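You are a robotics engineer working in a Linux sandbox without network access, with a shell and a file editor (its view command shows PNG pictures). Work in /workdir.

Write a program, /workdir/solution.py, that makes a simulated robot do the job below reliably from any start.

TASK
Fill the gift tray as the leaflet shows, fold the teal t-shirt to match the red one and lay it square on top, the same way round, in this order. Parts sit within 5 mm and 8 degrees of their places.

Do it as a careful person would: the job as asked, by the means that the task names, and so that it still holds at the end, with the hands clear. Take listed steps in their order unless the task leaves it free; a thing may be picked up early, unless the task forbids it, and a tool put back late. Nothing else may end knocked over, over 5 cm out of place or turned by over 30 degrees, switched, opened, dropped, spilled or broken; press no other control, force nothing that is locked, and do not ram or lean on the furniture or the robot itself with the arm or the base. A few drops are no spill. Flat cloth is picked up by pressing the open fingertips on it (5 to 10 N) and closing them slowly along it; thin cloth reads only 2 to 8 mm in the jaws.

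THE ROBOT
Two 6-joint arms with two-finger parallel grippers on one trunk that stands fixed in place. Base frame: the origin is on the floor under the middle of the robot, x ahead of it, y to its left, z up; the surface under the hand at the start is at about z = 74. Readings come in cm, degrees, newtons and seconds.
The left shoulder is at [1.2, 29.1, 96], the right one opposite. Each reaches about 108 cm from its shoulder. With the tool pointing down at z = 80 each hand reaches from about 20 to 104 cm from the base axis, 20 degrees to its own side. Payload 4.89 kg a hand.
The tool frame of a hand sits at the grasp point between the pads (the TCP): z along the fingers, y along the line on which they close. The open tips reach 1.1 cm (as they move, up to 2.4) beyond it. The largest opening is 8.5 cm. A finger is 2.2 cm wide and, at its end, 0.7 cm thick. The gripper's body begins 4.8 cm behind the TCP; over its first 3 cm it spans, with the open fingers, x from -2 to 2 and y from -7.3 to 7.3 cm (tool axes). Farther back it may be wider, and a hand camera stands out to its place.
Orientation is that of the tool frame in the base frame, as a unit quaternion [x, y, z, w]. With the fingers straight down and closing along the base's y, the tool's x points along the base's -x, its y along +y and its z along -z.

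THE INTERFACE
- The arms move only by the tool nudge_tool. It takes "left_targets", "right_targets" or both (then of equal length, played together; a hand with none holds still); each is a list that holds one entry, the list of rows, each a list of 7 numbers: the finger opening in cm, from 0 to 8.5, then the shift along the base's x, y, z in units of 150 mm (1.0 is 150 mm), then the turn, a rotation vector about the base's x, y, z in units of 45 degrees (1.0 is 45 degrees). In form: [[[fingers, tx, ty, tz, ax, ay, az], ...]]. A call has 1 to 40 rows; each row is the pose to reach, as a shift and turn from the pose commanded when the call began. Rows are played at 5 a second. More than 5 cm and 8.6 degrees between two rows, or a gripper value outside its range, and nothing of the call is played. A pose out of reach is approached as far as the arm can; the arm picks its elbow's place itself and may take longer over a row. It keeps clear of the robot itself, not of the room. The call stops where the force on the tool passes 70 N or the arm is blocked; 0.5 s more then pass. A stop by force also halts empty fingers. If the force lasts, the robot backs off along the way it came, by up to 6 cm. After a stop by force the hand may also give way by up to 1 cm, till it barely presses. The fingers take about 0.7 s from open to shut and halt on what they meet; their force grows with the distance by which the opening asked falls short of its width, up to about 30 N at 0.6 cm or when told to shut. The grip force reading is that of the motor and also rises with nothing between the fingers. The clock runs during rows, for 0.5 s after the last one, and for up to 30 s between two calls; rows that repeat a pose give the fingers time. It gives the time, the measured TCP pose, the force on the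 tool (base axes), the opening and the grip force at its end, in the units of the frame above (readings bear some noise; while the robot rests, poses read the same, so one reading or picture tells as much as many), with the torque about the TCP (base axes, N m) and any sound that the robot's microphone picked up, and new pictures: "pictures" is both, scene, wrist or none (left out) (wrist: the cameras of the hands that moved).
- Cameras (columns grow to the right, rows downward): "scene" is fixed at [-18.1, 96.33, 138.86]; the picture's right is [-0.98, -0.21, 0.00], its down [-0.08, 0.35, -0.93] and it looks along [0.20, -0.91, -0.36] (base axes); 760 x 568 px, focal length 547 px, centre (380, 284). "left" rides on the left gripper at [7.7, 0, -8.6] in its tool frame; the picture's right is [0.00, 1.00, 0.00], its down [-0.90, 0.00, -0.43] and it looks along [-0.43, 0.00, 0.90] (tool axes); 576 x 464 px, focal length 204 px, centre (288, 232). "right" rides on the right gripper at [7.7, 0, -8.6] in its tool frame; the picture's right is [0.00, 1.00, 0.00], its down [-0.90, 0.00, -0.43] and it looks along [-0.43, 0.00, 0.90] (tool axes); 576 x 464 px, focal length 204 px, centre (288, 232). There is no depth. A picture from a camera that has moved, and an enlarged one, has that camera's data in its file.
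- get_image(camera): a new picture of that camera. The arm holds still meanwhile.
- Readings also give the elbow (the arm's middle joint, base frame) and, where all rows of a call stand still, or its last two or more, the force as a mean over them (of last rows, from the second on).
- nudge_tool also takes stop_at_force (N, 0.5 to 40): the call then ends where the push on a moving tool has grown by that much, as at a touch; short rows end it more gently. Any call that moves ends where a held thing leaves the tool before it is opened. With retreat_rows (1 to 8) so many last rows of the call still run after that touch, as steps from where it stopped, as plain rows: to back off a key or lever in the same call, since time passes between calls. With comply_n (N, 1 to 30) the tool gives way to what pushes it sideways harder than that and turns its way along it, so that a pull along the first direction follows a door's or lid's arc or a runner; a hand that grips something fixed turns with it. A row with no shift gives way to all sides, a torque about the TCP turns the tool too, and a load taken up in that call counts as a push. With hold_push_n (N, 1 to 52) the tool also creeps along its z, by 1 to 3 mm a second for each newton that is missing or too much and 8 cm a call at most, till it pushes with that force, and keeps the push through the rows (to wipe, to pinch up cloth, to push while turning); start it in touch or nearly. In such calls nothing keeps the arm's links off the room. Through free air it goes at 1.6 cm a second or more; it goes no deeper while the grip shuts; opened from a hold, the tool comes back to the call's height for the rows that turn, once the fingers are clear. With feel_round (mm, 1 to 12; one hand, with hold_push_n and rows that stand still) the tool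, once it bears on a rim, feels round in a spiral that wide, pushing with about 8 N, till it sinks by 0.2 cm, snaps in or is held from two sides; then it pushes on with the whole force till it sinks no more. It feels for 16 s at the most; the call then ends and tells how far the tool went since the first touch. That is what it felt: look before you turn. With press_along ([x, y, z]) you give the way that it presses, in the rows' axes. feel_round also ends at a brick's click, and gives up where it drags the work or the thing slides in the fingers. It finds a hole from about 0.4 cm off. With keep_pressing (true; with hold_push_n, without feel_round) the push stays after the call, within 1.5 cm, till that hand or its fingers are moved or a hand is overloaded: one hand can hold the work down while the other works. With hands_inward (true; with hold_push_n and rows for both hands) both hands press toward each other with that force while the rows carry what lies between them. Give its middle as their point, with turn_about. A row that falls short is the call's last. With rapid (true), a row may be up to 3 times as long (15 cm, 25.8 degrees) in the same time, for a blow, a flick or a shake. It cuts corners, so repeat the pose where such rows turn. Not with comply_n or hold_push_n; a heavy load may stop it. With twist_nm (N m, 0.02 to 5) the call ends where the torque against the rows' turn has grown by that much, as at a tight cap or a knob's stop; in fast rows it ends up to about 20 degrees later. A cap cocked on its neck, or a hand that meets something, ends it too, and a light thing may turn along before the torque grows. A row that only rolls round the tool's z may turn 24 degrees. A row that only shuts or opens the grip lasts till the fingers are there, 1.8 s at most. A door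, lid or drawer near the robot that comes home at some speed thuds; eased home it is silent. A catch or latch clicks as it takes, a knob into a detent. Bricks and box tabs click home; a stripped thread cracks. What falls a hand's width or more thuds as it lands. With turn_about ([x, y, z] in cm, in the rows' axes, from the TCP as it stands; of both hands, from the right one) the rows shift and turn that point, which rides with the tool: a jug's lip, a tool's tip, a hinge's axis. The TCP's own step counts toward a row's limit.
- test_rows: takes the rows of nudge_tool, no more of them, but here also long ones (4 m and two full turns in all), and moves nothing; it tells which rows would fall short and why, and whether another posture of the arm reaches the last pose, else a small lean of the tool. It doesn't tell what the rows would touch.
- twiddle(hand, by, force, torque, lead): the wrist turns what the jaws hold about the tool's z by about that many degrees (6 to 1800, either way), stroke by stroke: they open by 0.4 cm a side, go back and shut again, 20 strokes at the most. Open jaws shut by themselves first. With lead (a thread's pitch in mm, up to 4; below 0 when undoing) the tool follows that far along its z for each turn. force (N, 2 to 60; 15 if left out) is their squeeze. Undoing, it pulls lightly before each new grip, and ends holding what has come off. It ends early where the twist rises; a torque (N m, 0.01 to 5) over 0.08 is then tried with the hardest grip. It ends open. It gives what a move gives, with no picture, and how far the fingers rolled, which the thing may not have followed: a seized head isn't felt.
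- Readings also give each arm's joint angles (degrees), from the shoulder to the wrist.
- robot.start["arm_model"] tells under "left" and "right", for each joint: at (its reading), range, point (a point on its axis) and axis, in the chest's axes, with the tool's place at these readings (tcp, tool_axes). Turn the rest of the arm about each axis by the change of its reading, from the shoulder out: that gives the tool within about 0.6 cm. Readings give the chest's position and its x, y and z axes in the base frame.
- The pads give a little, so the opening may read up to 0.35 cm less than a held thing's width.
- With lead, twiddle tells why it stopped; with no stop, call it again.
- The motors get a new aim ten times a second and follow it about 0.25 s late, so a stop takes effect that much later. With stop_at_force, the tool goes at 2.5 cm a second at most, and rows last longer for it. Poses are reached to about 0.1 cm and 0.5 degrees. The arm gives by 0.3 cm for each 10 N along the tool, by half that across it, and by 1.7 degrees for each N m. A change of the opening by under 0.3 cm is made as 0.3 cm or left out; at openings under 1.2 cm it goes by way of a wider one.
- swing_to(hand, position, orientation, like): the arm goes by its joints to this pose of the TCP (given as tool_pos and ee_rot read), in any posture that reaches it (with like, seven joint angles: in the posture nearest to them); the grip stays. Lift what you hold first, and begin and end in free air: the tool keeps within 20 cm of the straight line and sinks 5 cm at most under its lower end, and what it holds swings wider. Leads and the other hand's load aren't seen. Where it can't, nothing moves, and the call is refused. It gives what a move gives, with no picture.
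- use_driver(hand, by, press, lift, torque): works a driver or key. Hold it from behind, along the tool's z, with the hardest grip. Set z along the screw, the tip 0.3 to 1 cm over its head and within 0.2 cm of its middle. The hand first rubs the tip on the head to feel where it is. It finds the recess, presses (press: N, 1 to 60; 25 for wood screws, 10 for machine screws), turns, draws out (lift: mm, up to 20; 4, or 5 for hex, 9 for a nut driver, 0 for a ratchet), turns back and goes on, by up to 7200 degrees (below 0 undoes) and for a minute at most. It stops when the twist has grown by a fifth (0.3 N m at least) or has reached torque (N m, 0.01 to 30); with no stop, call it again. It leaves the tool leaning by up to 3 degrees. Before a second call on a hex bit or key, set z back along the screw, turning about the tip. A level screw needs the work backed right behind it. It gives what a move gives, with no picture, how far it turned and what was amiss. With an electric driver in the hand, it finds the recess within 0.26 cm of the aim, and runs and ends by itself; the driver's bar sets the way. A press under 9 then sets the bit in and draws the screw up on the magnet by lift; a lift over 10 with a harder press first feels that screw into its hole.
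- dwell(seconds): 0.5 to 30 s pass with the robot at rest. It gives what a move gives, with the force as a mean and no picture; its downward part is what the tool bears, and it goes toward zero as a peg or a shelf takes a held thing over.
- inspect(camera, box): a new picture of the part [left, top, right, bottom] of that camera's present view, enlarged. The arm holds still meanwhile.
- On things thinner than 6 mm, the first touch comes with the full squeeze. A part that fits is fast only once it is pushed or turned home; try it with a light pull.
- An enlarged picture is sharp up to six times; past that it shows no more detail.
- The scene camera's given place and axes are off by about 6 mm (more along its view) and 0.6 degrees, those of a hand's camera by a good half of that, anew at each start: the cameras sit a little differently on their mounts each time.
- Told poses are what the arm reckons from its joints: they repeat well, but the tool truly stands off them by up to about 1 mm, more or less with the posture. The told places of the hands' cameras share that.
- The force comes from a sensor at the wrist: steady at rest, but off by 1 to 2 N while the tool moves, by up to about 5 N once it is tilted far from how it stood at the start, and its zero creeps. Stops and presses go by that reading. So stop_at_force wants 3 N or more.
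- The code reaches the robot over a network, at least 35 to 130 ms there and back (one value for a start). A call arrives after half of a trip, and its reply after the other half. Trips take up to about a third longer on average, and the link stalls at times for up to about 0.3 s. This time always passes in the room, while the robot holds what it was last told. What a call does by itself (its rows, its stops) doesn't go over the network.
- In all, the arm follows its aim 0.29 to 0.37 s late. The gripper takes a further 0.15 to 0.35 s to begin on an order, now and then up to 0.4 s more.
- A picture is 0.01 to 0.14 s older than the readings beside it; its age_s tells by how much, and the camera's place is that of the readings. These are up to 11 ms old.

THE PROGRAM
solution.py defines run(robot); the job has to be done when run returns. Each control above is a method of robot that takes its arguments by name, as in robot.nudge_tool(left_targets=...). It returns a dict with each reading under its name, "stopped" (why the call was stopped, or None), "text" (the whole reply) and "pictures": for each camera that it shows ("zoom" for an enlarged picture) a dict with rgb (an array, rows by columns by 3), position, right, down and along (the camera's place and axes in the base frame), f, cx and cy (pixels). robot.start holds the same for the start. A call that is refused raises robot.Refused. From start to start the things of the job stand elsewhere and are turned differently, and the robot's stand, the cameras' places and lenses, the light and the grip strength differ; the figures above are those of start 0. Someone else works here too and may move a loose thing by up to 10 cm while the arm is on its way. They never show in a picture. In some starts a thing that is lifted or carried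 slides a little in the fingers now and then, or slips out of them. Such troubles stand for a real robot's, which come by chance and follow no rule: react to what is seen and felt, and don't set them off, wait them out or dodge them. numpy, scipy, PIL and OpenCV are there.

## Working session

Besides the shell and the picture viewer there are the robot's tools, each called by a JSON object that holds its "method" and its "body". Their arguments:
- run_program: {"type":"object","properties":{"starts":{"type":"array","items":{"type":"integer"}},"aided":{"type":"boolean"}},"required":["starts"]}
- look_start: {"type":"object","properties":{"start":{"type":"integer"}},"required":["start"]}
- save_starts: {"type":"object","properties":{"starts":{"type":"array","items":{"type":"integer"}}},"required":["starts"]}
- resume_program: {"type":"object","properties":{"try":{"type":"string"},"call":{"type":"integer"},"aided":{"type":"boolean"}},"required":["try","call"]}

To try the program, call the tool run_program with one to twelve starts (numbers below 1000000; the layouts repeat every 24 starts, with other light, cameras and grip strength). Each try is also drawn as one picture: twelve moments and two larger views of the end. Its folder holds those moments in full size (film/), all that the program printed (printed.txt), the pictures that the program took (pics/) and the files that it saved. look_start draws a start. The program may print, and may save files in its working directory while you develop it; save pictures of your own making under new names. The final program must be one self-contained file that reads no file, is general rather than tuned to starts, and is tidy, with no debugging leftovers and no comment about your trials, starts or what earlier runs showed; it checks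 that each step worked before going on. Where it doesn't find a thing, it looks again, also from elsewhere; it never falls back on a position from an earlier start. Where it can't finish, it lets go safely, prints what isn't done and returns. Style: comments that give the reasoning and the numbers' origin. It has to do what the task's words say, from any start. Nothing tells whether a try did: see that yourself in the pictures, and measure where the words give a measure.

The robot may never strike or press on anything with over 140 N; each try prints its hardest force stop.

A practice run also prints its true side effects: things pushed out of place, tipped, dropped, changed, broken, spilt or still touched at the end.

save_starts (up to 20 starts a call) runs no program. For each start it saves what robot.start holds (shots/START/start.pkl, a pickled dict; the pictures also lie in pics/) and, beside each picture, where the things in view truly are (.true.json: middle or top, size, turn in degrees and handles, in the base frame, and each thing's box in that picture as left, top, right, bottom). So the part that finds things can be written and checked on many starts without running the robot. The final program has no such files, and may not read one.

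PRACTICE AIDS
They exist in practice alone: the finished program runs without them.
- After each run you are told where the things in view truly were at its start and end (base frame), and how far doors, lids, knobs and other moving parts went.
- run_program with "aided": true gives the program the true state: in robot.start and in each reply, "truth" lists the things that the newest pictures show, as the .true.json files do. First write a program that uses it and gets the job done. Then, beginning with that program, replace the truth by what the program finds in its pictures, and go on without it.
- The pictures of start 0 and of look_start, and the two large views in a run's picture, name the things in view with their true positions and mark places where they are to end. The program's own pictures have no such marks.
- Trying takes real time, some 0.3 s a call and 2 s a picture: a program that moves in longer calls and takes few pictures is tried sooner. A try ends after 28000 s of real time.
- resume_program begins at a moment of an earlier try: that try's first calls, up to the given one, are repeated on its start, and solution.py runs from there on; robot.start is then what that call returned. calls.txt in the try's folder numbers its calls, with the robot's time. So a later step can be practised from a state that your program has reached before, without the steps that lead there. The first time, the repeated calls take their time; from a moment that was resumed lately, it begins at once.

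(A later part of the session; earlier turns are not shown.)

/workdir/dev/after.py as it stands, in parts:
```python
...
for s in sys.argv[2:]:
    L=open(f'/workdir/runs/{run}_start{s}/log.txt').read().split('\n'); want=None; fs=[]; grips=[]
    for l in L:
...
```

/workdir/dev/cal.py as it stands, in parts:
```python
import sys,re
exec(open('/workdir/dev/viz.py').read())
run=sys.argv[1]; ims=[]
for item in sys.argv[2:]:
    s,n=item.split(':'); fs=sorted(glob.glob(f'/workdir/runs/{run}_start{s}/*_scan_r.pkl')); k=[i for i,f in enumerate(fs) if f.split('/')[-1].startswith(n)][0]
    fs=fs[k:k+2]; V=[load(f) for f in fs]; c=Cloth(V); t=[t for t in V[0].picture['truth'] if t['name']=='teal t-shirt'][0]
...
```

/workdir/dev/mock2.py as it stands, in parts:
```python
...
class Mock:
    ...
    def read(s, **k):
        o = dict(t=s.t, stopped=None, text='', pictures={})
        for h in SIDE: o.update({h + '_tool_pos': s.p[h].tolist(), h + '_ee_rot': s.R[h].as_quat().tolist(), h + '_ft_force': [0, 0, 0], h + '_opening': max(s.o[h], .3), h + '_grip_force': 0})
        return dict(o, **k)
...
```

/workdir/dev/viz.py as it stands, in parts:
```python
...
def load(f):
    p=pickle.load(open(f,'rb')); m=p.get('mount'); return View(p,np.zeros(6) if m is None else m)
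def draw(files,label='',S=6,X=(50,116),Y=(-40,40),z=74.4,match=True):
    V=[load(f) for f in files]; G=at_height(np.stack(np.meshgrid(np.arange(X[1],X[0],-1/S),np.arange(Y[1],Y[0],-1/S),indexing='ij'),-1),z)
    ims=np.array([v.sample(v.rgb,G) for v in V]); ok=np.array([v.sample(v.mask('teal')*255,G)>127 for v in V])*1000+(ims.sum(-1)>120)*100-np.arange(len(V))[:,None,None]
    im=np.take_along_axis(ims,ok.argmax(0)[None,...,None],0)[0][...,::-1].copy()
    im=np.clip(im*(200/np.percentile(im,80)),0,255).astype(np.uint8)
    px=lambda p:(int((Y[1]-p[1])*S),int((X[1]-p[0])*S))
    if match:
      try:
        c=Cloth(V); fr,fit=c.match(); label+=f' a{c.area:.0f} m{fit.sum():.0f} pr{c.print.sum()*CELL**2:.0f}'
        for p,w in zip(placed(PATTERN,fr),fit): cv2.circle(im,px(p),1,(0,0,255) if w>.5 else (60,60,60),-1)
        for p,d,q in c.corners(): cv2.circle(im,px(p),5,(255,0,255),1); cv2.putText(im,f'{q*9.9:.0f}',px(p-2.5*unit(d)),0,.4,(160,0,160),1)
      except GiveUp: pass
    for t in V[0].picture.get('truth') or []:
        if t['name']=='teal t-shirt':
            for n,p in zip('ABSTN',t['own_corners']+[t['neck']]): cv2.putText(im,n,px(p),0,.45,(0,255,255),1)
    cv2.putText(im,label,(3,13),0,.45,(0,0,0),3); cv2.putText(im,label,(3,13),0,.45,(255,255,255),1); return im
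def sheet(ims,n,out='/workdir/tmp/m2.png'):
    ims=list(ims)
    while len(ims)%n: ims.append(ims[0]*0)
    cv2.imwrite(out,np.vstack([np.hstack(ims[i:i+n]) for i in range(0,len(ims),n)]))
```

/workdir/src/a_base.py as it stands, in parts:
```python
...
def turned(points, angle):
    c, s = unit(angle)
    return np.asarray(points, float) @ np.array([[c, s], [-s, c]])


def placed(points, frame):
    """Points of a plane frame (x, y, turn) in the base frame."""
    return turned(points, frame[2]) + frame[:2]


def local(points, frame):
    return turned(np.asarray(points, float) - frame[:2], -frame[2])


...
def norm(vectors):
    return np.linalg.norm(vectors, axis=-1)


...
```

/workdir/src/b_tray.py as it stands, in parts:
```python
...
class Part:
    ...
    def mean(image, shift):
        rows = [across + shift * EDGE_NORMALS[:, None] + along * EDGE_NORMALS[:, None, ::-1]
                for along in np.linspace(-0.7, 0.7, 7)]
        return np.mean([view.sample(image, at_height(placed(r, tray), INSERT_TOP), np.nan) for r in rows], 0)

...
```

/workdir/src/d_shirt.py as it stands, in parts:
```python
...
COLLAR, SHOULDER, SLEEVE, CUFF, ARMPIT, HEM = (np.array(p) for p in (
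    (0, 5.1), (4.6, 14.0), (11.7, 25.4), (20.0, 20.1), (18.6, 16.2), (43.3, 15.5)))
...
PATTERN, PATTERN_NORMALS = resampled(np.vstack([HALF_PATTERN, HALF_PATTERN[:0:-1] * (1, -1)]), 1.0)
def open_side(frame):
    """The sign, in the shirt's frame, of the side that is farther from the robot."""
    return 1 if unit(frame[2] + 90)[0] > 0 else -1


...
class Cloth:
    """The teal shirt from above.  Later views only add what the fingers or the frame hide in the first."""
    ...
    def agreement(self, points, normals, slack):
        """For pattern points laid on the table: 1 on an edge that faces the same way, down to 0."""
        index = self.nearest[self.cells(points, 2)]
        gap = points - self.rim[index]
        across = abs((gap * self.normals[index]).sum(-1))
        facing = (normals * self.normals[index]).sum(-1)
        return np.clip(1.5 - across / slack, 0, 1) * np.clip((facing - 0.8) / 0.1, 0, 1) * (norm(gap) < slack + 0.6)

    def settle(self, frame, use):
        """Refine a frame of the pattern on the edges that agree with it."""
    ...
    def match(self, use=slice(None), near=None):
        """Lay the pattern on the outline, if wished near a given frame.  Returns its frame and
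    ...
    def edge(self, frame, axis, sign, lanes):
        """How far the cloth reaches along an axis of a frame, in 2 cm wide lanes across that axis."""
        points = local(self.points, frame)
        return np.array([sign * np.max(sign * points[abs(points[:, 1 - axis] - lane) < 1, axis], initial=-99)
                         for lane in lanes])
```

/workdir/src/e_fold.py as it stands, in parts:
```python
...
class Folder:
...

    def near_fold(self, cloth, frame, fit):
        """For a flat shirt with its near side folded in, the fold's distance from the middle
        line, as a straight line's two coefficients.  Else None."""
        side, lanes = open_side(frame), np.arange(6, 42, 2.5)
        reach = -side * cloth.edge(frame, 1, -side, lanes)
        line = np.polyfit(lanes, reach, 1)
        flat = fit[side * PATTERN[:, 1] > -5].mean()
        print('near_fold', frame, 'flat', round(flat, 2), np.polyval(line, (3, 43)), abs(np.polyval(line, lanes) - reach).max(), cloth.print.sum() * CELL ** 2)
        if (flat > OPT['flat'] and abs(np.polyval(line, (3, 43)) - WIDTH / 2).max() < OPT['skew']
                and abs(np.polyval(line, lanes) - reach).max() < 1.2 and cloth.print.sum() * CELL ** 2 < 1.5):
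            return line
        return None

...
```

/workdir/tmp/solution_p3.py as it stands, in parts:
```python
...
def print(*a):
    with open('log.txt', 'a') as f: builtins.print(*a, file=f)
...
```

View /workdir/start0/pics/000_scene.png

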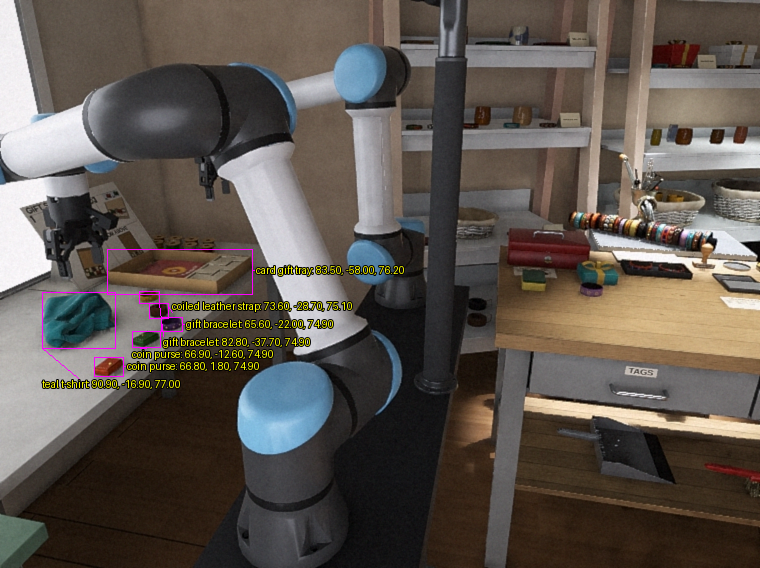

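View /workdir/tmp/m2.png

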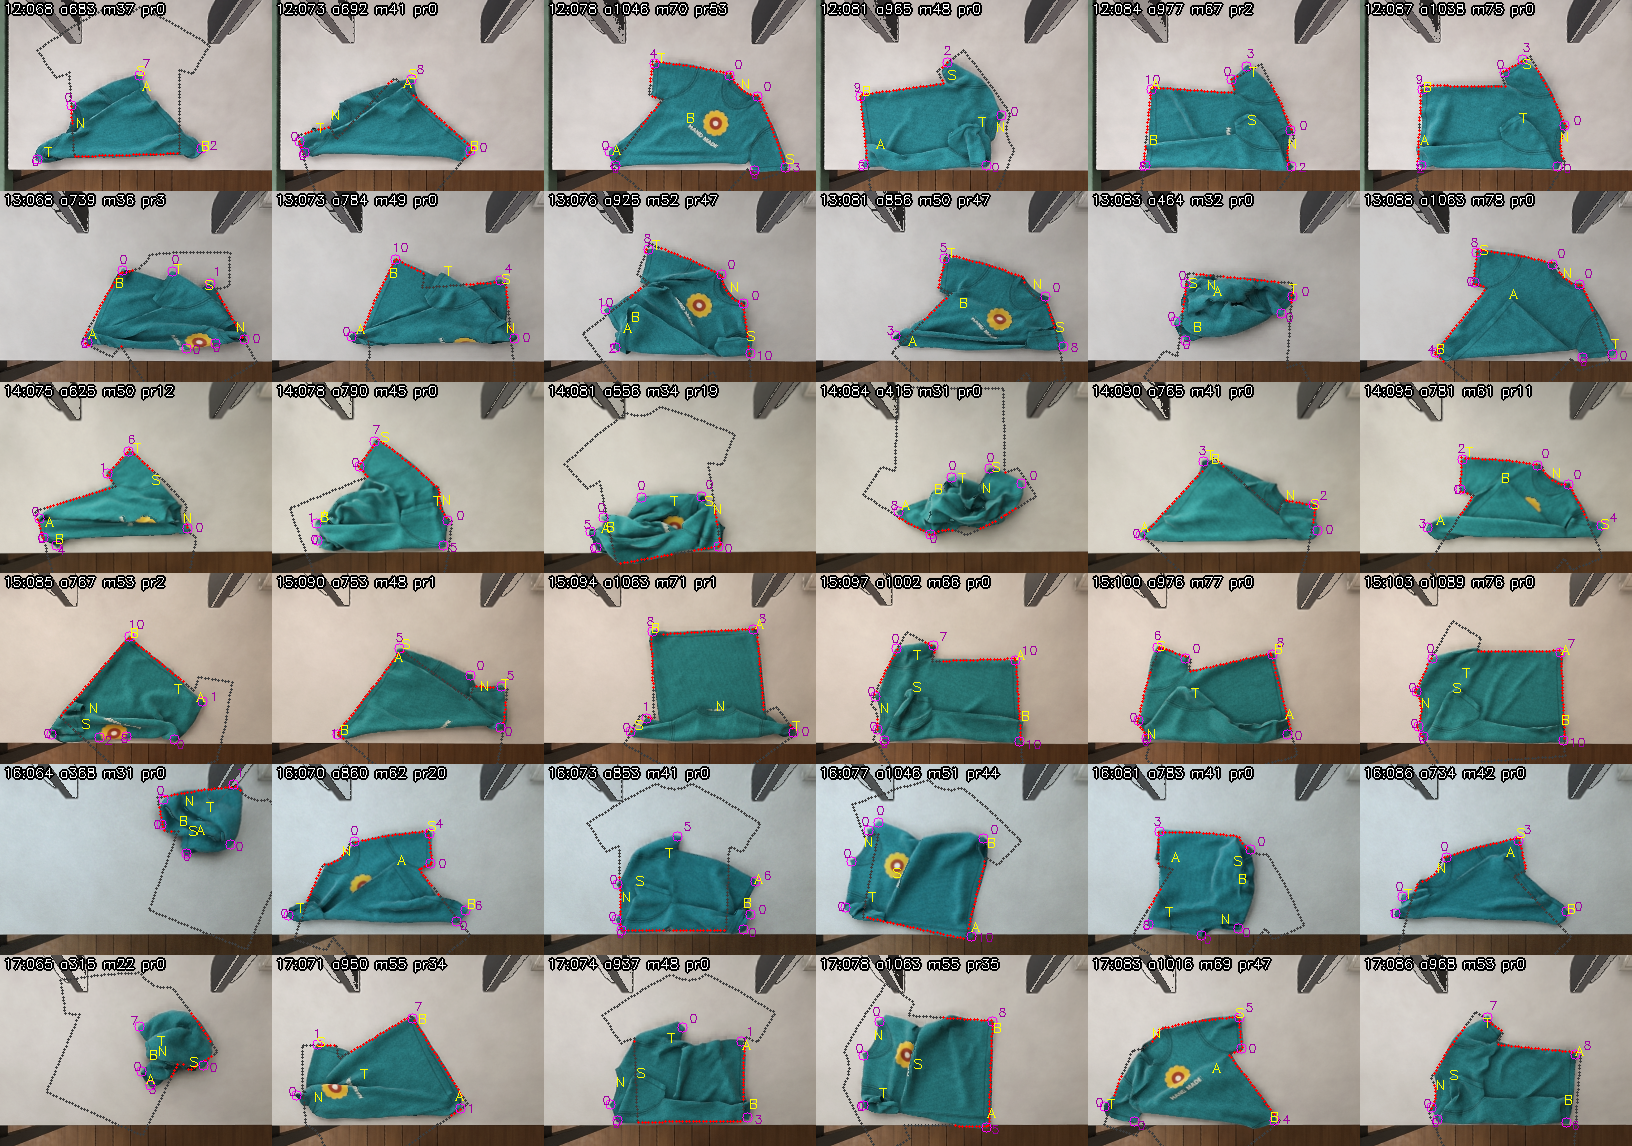

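```bash
cd /workdir; grep -v "^#.* test" runs/021_start19/log.txt | cut -c1-230 | head -90; grep -E "strip|parcel|fold_in_half" runs/019_start19/log.txt | cut -c1-200
```

```text
#1 t323.5 r4 withdraw<run<run<<module> | l [66.0, 36.0, 106.0] F[-0.4, 0.0, -0.2] o8.52 g0.0 
#2 t326.1 r7 withdraw<run<run<<module> | r [66.0, -36.0, 106.0] F[-0.1, 0.9, -0.3] o8.52 g0.0 
PAIR left 63.0 30 [(44, 0, 60), (40, 1, 46), (24, 1, 10), (15, 1, 0), (-10, 1, 0), (-16, 1, 0), (-20, 1, 0), (-24, 1, 0), (-28, 1, 0), (-32, 1, 0)]
PAIR left 63.0 40 [(44, 0, 60), (40, 1, 46), (24, 1, 10), (15, 1, 0), (-10, 1, 0), (-16, 1, 0), (-20, 1, 0), (-24, 1, 0), (-28, 1, 0), (-32, 1, 0)]
PAIR left 68.0 30 [(44, 0, 60), (40, 0, 60), (24, 1, 20), (15, 1, 5), (-10, 1, 0), (-16, 1, 0), (-20, 1, 0), (-24, 1, 0), (-28, 1, 0), (-32, 1, 0)]
PAIR left 68.0 40 [(44, 0, 60), (40, 0, 60), (24, 1, 20), (15, 1, 5), (-10, 1, 0), (-16, 1, 0), (-20, 1, 0), (-24, 1, 0), (-28, 1, 0), (-32, 1, 0)]
PAIR right 63.0 30 [(44, 1, 0), (40, 1, 0), (24, 1, 0), (15, 1, 0), (-10, 1, 0), (-16, 1, 0), (-20, 1, 4), (-24, 1, 10), (-28, 1, 18), (-32, 1, 24)]
PAIR right 63.0 40 [(44, 1, 0), (40, 1, 0), (24, 1, 0), (15, 1, 0), (-10, 1, 0), (-16, 1, 0), (-20, 1, 4), (-24, 1, 10), (-28, 1, 18), (-32, 1, 24)]
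PAIR right 68.0 30 [(44, 1, 0), (40, 1, 0), (24, 1, 0), (15, 1, 0), (-10, 1, 0), (-16, 1, 8), (-20, 1, 14), (-24, 1, 20), (-28, 1, 26), (-32, 1, 34)]
PAIR right 68.0 40 [(44, 1, 0), (40, 1, 0), (24, 1, 0), (15, 1, 0), (-10, 1, 0), (-16, 1, 8), (-20, 1, 14), (-24, 1, 20), (-28, 1, 26), (-32, 1, 34)]
#83 t334.6 r39 scan<scan<put_in_tray<run | l [66.0, 35.9, 106.0] F[-0.3, -0.3, -0.7] o8.52 g0.0 | r [76.8, -3.0, 108.2] F[-0.1, 0.3, -0.7] o8.52 g0.0 
#84 pic 001_scan_r
#85 t336.7 r42 scan<scan<put_in_tray<run | l [66.0, 36.0, 106.0] F[0.2, -0.8, -0.2] o8.52 g0.0 | r [80.6, -10.0, 111.0] F[0.4, -0.3, 0.3] o8.52 g0.1 
#86 pic 002_scan_r
SCAN area 370.125 [([[66.6, -1.5, 75.0], [74.4, 1.1, 75.0], [65.1, 7.1, 76.0], [73.7, 6.1, 75.5]], [71.0, -3.2, 74.2], 0.25, 78.1)]
parcel [69.62  6.98 91.09] [22.5  17.63] 0.9333006741853707
#87 t339.2 r46 insert_view<refit_tray<follow_tray | r [69.5, -21.7, 98.0] F[0.5, 0.3, 0.0] o8.52 g0.1 
#88 pic 003_insert_view_r
#89 pic 004_insert_view_rz
     fit_insert -> (array([ 75.09, -21.63,   0.46]), array([ 0.39, -0.04, -0.11,  0.07, -0.4 , -0.18]), np.float64(0.6612903225806451))
#90 t342.0 r52 slide_tray<put_in_tray<run | r [75.0, -9.1, 82.5] F[0.1, 0.6, 0.3] o1.76 g0.2 
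#91 t344.1 r55 slide_tray<put_in_tray<run<run | r [75.0, -9.2, 79.2] F[0.2, 0.0, 0.6] o1.76 g0.1 
#92 t345.6 r58 slide_tray<put_in_tray<run<run | r [75.0, -9.2, 79.2] F[0.0, 0.2, 0.1] o0.28 g40.5 
#93 t351.3 r79 slide_tray<put_in_tray<run<run | r [57.7, -26.4, 79.2] F[0.6, -1.6, 0.0] o0.32 g40.4 
#94 t352.9 r81 slide_tray<put_in_tray<run<run | r [57.7, -26.3, 79.2] F[0.4, 0.1, -0.3] o1.8 g0.1 
#95 t354.0 r83 slide_tray<put_in_tray<run<run | r [57.6, -26.3, 85.2] F[0.6, 0.1, -0.5] o1.8 g0.1 
#96 t357.5 r86 insert_view<refit_tray<follow_tray | r [78.2, -39.4, 98.0] F[0.2, 0.7, -0.5] o1.8 g0.1 
#97 pic 005_insert_view_r
#98 pic 006_insert_view_rz
     fit_insert -> (array([ 70.03, -26.32,  90.11]), array([ 0.39, -0.04, -0.11,  0.07, -0.4 , -0.18]), np.float64(0.6774193548387096))
#100 t362.3 r102 pinch<put_in_tray<run<run | l [75.7, 16.8, 76.7] F[0.0, -0.9, 9.8] o4.6 g2.4 | r [62.1, 16.7, 76.8] F[0.1, 0.7, 7.3] o4.52 g1.5 
#101 t364.7 r134 pinch<put_in_tray<run | l [75.8, 14.9, 77.0] F[0.0, 4.0, 14.6] o0.68 g44.8 | r [62.1, 14.5, 77.1] F[0.1, -0.9, 9.1] o0.92 g9.0 
#102 t366.1 r151 put_in_tray<run<run | l [75.6, 11.8, 83.4] F[-0.3, -0.2, -0.9] o0.64 g45.4 | r [62.1, 11.5, 83.0] F[1.4, 0.8, -1.2] o0.64 g37.1 
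#103 t367.8 r166 put_in_tray<run<run | l [75.8, 5.0, 89.4] F[0.0, 0.2, -0.3] o0.64 g45.0 | r [62.2, 4.7, 89.1] F[1.3, 1.3, -0.6] o0.64 g36.9 
#104 t369.1 r177 put_in_tray<run<run | l [75.9, -3.0, 91.4] F[-0.2, 0.7, -0.5] o0.64 g44.5 | r [62.3, -3.2, 91.1] F[1.0, 1.1, -0.4] o0.64 g37.1 
#105 pic 007_lifted_l
#106 t370.5 r190 put_in_tray<run<run | l [75.9, -10.7, 90.4] F[-0.4, 0.7, -0.7] o0.64 g45.2 | r [62.4, -10.9, 90.1] F[1.5, 1.6, -0.4] o0.64 g37.0 
#107 pic 008_lifted_l
#108 t372.8 r215 put_in_tray<run<run | l [76.1, -17.1, 87.5] F[0.0, 0.5, -0.3] o0.64 g44.5 | r [62.5, -17.2, 87.1] F[1.1, 1.4, -0.4] o0.64 g37.7 
#109 pic 009_lifted_l
#110 t374.1 r234 put_in_tray<run<run | l [76.0, -22.4, 83.9] F[-1.0, 0.5, -0.4] o0.64 g45.0 | r [62.5, -22.7, 83.6] F[1.2, 1.7, -0.3] o0.64 g37.5 
#111 pic 010_lifted_l
#112 t375.5 r251 put_in_tray<run<run | l [75.8, -27.2, 80.8] F[-1.3, 1.6, 0.1] o0.64 g45.1 | r [62.6, -27.7, 80.6] F[2.2, 2.6, 0.8] o0.64 g37.2 
#113 pic 011_placed_l
#114 pic 012_placed_r
#115 pic 013_placed_s
#116 t378.2 r281 release<put_in_tray<run<run | l [75.6, -30.1, 88.7] F[-0.6, 0.9, -1.8] o3.04 g0.1 | r [62.6, -30.9, 88.5] F[1.3, 0.9, -0.4] o3.04 g0.0 
#117 t382.4 r285 withdraw<put_in_tray<run<run | l [66.0, 36.0, 106.0] F[0.0, -0.4, -0.6] o8.52 g0.1 
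#118 t384.3 r288 withdraw<put_in_tray<run<run | r [66.1, -36.0, 106.0] F[-0.2, 0.3, -0.5] o8.52 g0.0 
#119 t386.9 r289 look_in_tray<run<run<<module> | r [75.7, -20.9, 103.1] F[0.0, 0.2, -0.4] o8.52 g0.0 
#120 pic 014_look_in_tray_r
#121 pic 015_look_in_tray_rz
in tray [ 0.77 -0.27] 2.653638839898875 [23.08 18.73] 0.9239200407886526 59.5625
#122 t389.6 r294 insert_view<refit_tray<follow_tray | r [77.8, -39.6, 98.0] F[0.6, 0.9, 0.0] o8.52 g0.0 
#123 pic 016_insert_view_r
#124 pic 017_insert_view_rz
     fit_insert -> (array([ 70.02, -26.32,  90.16]), array([ 0.39, -0.04, -0.11,  0.07, -0.4 , -0.18]), np.float64(0.6612903225806451))
#125 t394.5 r300 slide_tray<run<run | r [57.6, -26.2, 82.4] F[0.1, 0.5, -0.2] o1.8 g0.1 
#126 t396.6 r302 slide_tray<run<run<<module> | r [57.6, -26.2, 79.2] F[0.0, 0.2, 0.1] o1.8 g0.2 
#127 t398.3 r308 slide_tray<run<run<<module> | r [57.6, -26.2, 79.2] F[1.5, 0.4, 0.9] o0.28 g40.3 
#128 t404.6 r344 slide_tray<run<run<<module> | r [83.4, -40.3, 79.2] F[-1.7, 4.6, 4.7] o0.32 g40.5 
#129 t407.0 r348 slide_tray<run<run<<module> | r [83.4, -40.3, 79.2] F[0.4, 0.6, 0.1] o1.8 g0.1 
#130 t408.1 r350 slide_tray<run<run<<module> | r [83.5, -40.4, 85.1] F[0.3, 0.5, -0.5] o1.8 g0.1 
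#131 t410.4 r352 insert_view<refit_tray<follow_tray | r [77.9, -52.9, 98.0] F[0.7, 0.8, -0.7] o1.8 g0.1 
#132 pic 018_insert_view_r
#133 pic 019_insert_view_rz
     fit_insert -> (array([ 83.19, -52.59,  -0.71]), array([ 0.39, -0.04, -0.11,  0.07, -0.4 , -0.18]), np.float64(0.5967741935483871))
#134 t413.1 r357 look_in_tray<run<run<<module> | r [91.3, -52.3, 103.0] F[-0.1, 0.6, 0.0] o8.52 g0.0 
#135 pic 020_look_in_tray_r
#136 pic 021_look_in_tray_rz
in tray [ 0.87 -0.03] 0.9073087594790304 [22.66 18.65] 0.9262997923659348 60.75
#137 t414.8 r360 withdraw<run<run<<module> | l [66.0, 36.0, 106.0] F[-0.3, 0.3, 0.2] o8.52 g0.1 
#138 t417.4 r362 withdraw<run<run<<module> | r [66.0, -36.0, 106.0] F[0.8, -0.2, 0.2] o8.52 g0.1 
real 361.82009053230286
#1 t282.0 r734 scan<scan<fold_in_half<run | l [66.0, 35.9, 106.0] F[-0.4, -0.4, -0.3] o8.52 g0.0 | r [76.8, -3.0, 108.2] F[-0.4, 0.1, -1.0] o8.52 g0.0 
#3 t284.1 r737 scan<scan<fold_in_half<run | l [66.0, 36.0, 106.0] F[-0.3, -0.2, -0.2] o8.52 g0.0 | r [80.5, -10.1, 111.1] F[0.7, 0.4, -0.3] o8.52 g0.1 
strip [69.22  4.12 90.52] [43.39 17.28] 0.9360487601654406
#6 t288.2 r745 pinch<fold_in_half<run<run | l [75.1, 24.5, 76.5] F[0.3, -1.0, 9.0] o4.56 g1.4 | r [61.9, 24.6, 76.7] F[1.8, 1.3, 6.8] o4.56 g1.0 
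#7 t289.9 r757 pinch<fold_in_half<run | l [75.2, 22.4, 76.8] F[-0.1, 2.6, 9.7] o0.32 g45.0 | r [61.9, 22.4, 76.9] F[1.9, 2.8, 6.1] o0.28 g44.8 
#8 t292.7 r783 fold_in_half<run<run | l [75.0, 36.4, 78.0] F[-0.4, -0.3, -0.6] o0.32 g44.0 | r [61.7, 36.4, 77.6] F[1.0, 0.5, 0.1] o0.28 g44.3 
#9 t296.5 r851 fold_over<fold_in_half<run | l [75.3, 1.9, 78.3] F[0.0, -0.3, 0.3] o0.32 g44.9 | r [62.0, 1.7, 78.0] F[1.6, 1.0, 3.2] o0.28 g45.2 
#10 t299.2 r888 release<fold_over<fold_in_half<run | l [75.3, -2.6, 86.2] F[0.2, -0.1, -0.7] o3.04 g0.0 | r [62.1, -2.8, 85.8] F[1.2, 0.9, -1.4] o2.96 g0.1 
parcel [69.67  7.03 91.94] [22.47 17.76] 0.9263629368532672
```

```bash
cd /workdir; cat > tmp/nf.py <<'EOF'
import sys,re
exec(open('/workdir/dev/viz.py').read())
run=sys.argv[1]; ims=[]
for s in sys.argv[2:]:
    L=open(f'/workdir/runs/{run}_start{s}/log.txt').read().split('\n'); fs=[]; neck=None; pr=None
    for l in L:
        if l.startswith('SIDE') and "[(" in l: neck=1 if "[('left'" in l else -1
        if l.startswith('print'): pr=int(l.split()[1])
        if '_scan_r' in l: fs.append(f'/workdir/runs/{run}_start{s}/'+l.split()[-1]+'.pkl')
        if l.startswith('FILLED'): edge=float(re.search(r'\] ([\d.]+) \[',l)[1])
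        if l.startswith('near_fold'):
            V=[load(f) for f in fs[-2:]]; c=Cloth(V)
            laid=np.array([edge+.5+9.3,3+neck*43.3/2,-90*neck]); side=open_side(laid); y=side*PATTERN[:,1]; x=PATTERN[:,0]
            fr,fit=c.match(y>-5,laid); fr2=c.settle(fr,(y>-5)&(y<16.5)); fit2=c.agreement(placed(PATTERN,fr2),turned(PATTERN_NORMALS,fr2[2]),.7)
            t=[t for t in V[0].picture['truth'] if t['name']=='teal t-shirt'][0]
            lanes=np.arange(6,42,2.5); reach=-side*c.edge(fr2,1,-side,lanes); line=np.polyfit(lanes,reach,1)
            n1=local(t['neck'][:2],fr)*(1,side); n2=local(t['neck'][:2],fr2)*(1,side)
            hem=fit2[(x>43)&(y>-5)].mean(); sd=fit2[(x>22)&(x<43)&(y>0)].mean(); col=fit2[(x<5)&(y>-5)].mean(); sl=fit2[y>16.5].mean(); cor=fit2[norm(PATTERN-HEM*(1,side))<4].mean()
            k=len(ims)
            print(k,s,'UP' if pr>100 else 'dn',n1,n2,f'hem{hem:.2f} side{sd:.2f} cor{cor:.2f} col{col:.2f} sl{sl:.2f}',np.polyval(line,(3,43)),f'{abs(np.polyval(line,lanes)-reach).max():.1f}',f'a{c.area:.0f}')
            im=draw(fs[-2:],f'{k}',S=3.6,X=(56,106),Y=(-26,32),match=False)
            for p,w in zip(placed(PATTERN,fr2),fit2): cv2.circle(im,(int((32-p[1])*3.6),int((106-p[0])*3.6)),1,(0,0,255) if w>.5 else (60,60,60),-1)
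            ims.append(im)
sheet(ims,8)
EOF
python3 tmp/nf.py 018 $(seq 12 23)
```

```text
0 12 dn [4.9 0.6] [4.9 0.5] hem0.94 side1.00 cor1.00 col0.00 sl0.13 [8.  7.6] 5.8 a965
1 12 UP [1.7 1.6] [1.9 2. ] hem0.83 side1.00 cor0.94 col0.52 sl0.29 [4.4 7.7] 0.3 a977
2 12 dn [1.7 1. ] [1.7 1.1] hem0.70 side0.87 cor0.56 col0.85 sl0.60 [6.6 8.6] 0.2 a1038
3 12 UP [ 4.3 -1.3] [ 4.3 -2.8] hem0.29 side0.62 cor0.00 col0.08 sl0.36 [12.3  4.5] 1.1 a966
4 13 UP [36.3  6.9] [36.3  7. ] hem0.00 side0.12 cor0.00 col0.45 sl0.18 [ 6.4 12.5] 1.5 a925
5 13 UP [1.9 1.7] [2.1 2.7] hem0.95 side1.00 cor0.88 col0.54 sl0.40 [7.4 8.1] 0.2 a1071
6 13 dn [1.4 0.7] [1.4 0.7] hem0.90 side1.00 cor0.88 col0.97 sl0.15 [7.9 9.5] 0.2 a1066
7 14 dn [1.1 1.1] [1. 1.] hem0.00 side0.00 cor0.00 col0.90 sl0.88 [ 25.4 -27.3] 74.3 a790
8 14 UP [ 2.9 10.1] [ 3.  10.3] hem0.00 side0.10 cor0.00 col0.71 sl0.00 [ 14.9 -24.9] 76.1 a556
9 14 dn [1.3 0.9] [1.1 0.3] hem0.00 side0.00 cor0.00 col1.00 sl0.54 [ 36.2 -44.7] 63.4 a841
10 15 dn [2.3 2.4] [2.4 2. ] hem0.94 side1.00 cor1.00 col0.39 sl0.34 [5.7 8.4] 0.6 a1002
11 15 UP [1.4 0.4] [ 1.3 -0. ] hem0.98 side1.00 cor1.00 col0.71 sl0.33 [ 1.5 10.7] 1.3 a976
12 15 dn [1.5 0.5] [1.5 0.5] hem1.00 side1.00 cor1.00 col0.98 sl0.00 [ 8.9 11.5] 0.3 a1089
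13 15 dn [4.3 0. ] [3.3 0.4] hem0.00 side0.35 cor0.00 col0.18 sl0.63 [ 23.4 -27. ] 74.5 a763
14 15 dn [1.5 1.1] [1.2 0.1] hem0.00 side0.00 cor0.00 col0.99 sl0.48 [ 35.8 -48.5] 59.9 a754
15 16 dn [1.5 0.5] [1.5 0.4] hem0.00 side0.25 cor0.00 col0.80 sl0.07 [10.1  0.8] 10.5 a853
16 16 dn [ 5.8 -0.2] [ 5.1 -0.5] hem0.00 side0.37 cor0.00 col0.10 sl0.27 [ 26.2 -23.9] 77.6 a833
17 16 dn [4.3 0.2] [ 4.3 -0.6] hem0.00 side0.60 cor0.00 col0.15 sl0.41 [9.3 3.1] 0.6 a865
18 16 UP [ 9.4 -0. ] [ 9.5 -1.1] hem0.65 side1.00 cor0.87 col0.00 sl0.01 [7.  7.9] 7.1 a920
19 16 dn [1.6 0.6] [1.4 0.1] hem0.00 side0.57 cor0.00 col1.00 sl0.65 [7.4 6.8] 0.3 a989
20 17 dn [1.1 1.1] [1.  0.8] hem0.00 side0.17 cor0.00 col0.92 sl0.15 [9.8 4.1] 0.6 a937
21 17 dn [1.3 1.9] [1.1 1.4] hem0.00 side0.88 cor0.25 col0.88 sl0.37 [8.2 5.1] 0.5 a968
22 17 UP [1.3 1. ] [1.3 1. ] hem0.90 side1.00 cor0.88 col0.84 sl0.08 [6.3 9.5] 0.3 a1008
23 17 dn [2.5 2.1] [2.6 1.7] hem0.98 side1.00 cor1.00 col0.05 sl0.21 [-1.5 12.5] 1.3 a906
24 17 UP [1.6 1.2] [1.7 1.5] hem0.01 side0.46 cor0.00 col0.65 sl0.57 [6.2 8.6] 0.4 a952
25 18 UP [2.8 1.5] [2.6 2.6] hem0.95 side1.00 cor0.87 col0.30 sl0.40 [ 2.9 10.3] 0.3 a1010
26 18 dn [1.3 1.1] [1.3 0.6] hem0.91 side1.00 cor1.00 col0.98 sl0.48 [8.6 9.2] 0.3 a1105
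27 19 dn [1.7 0.7] [1.6 0.7] hem0.69 side0.92 cor0.97 col0.87 sl0.62 [ 8.4 11.6] 0.5 a1128
28 20 dn [3.5 0.8] [3.1 2.9] hem0.00 side0.71 cor0.00 col0.36 sl0.31 [6.6 2.1] 2.8 a849
29 20 UP [1.3 0.5] [ 1.1 -0.5] hem0.00 side0.45 cor0.00 col1.00 sl0.42 [10.2  6. ] 1.0 a948
30 20 dn [1.4 0.7] [1.4 0.6] hem0.00 side0.54 cor0.00 col0.94 sl0.48 [8.6 7.9] 0.5 a974
31 20 UP [1.5 0.6] [ 1.2 -0.4] hem0.05 side0.14 cor0.00 col1.00 sl0.52 [8.3 3.1] 0.2 a905
32 21 UP [ 5.1 -0.7] [ 4.9 -1. ] hem0.26 side0.64 cor0.00 col0.00 sl0.67 [10.2  5.4] 0.8 a977
33 21 dn [1.9 0.7] [1.8 0.5] hem0.75 side0.63 cor0.00 col0.93 sl0.81 [10.1  8. ] 0.4 a1100
34 22 dn [2.9 3.5] [3.  2.7] hem0.91 side0.85 cor0.40 col0.27 sl0.20 [8.1 8.8] 0.6 a1018
35 23 dn [1.3 0.7] [ 1.1 -0. ] hem0.00 side0.00 cor0.00 col1.00 sl0.53 [9.4 9.2] 5.5 a908
36 23 UP [1.8 0.7] [1.5 0.9] hem0.09 side0.85 cor0.11 col0.84 sl0.45 [6. 7.] 0.7 a978
37 23 dn [1.3 0.7] [1.1 0.4] hem0.00 side0.45 cor0.00 col1.00 sl0.65 [7.6 8. ] 0.3 a967
```

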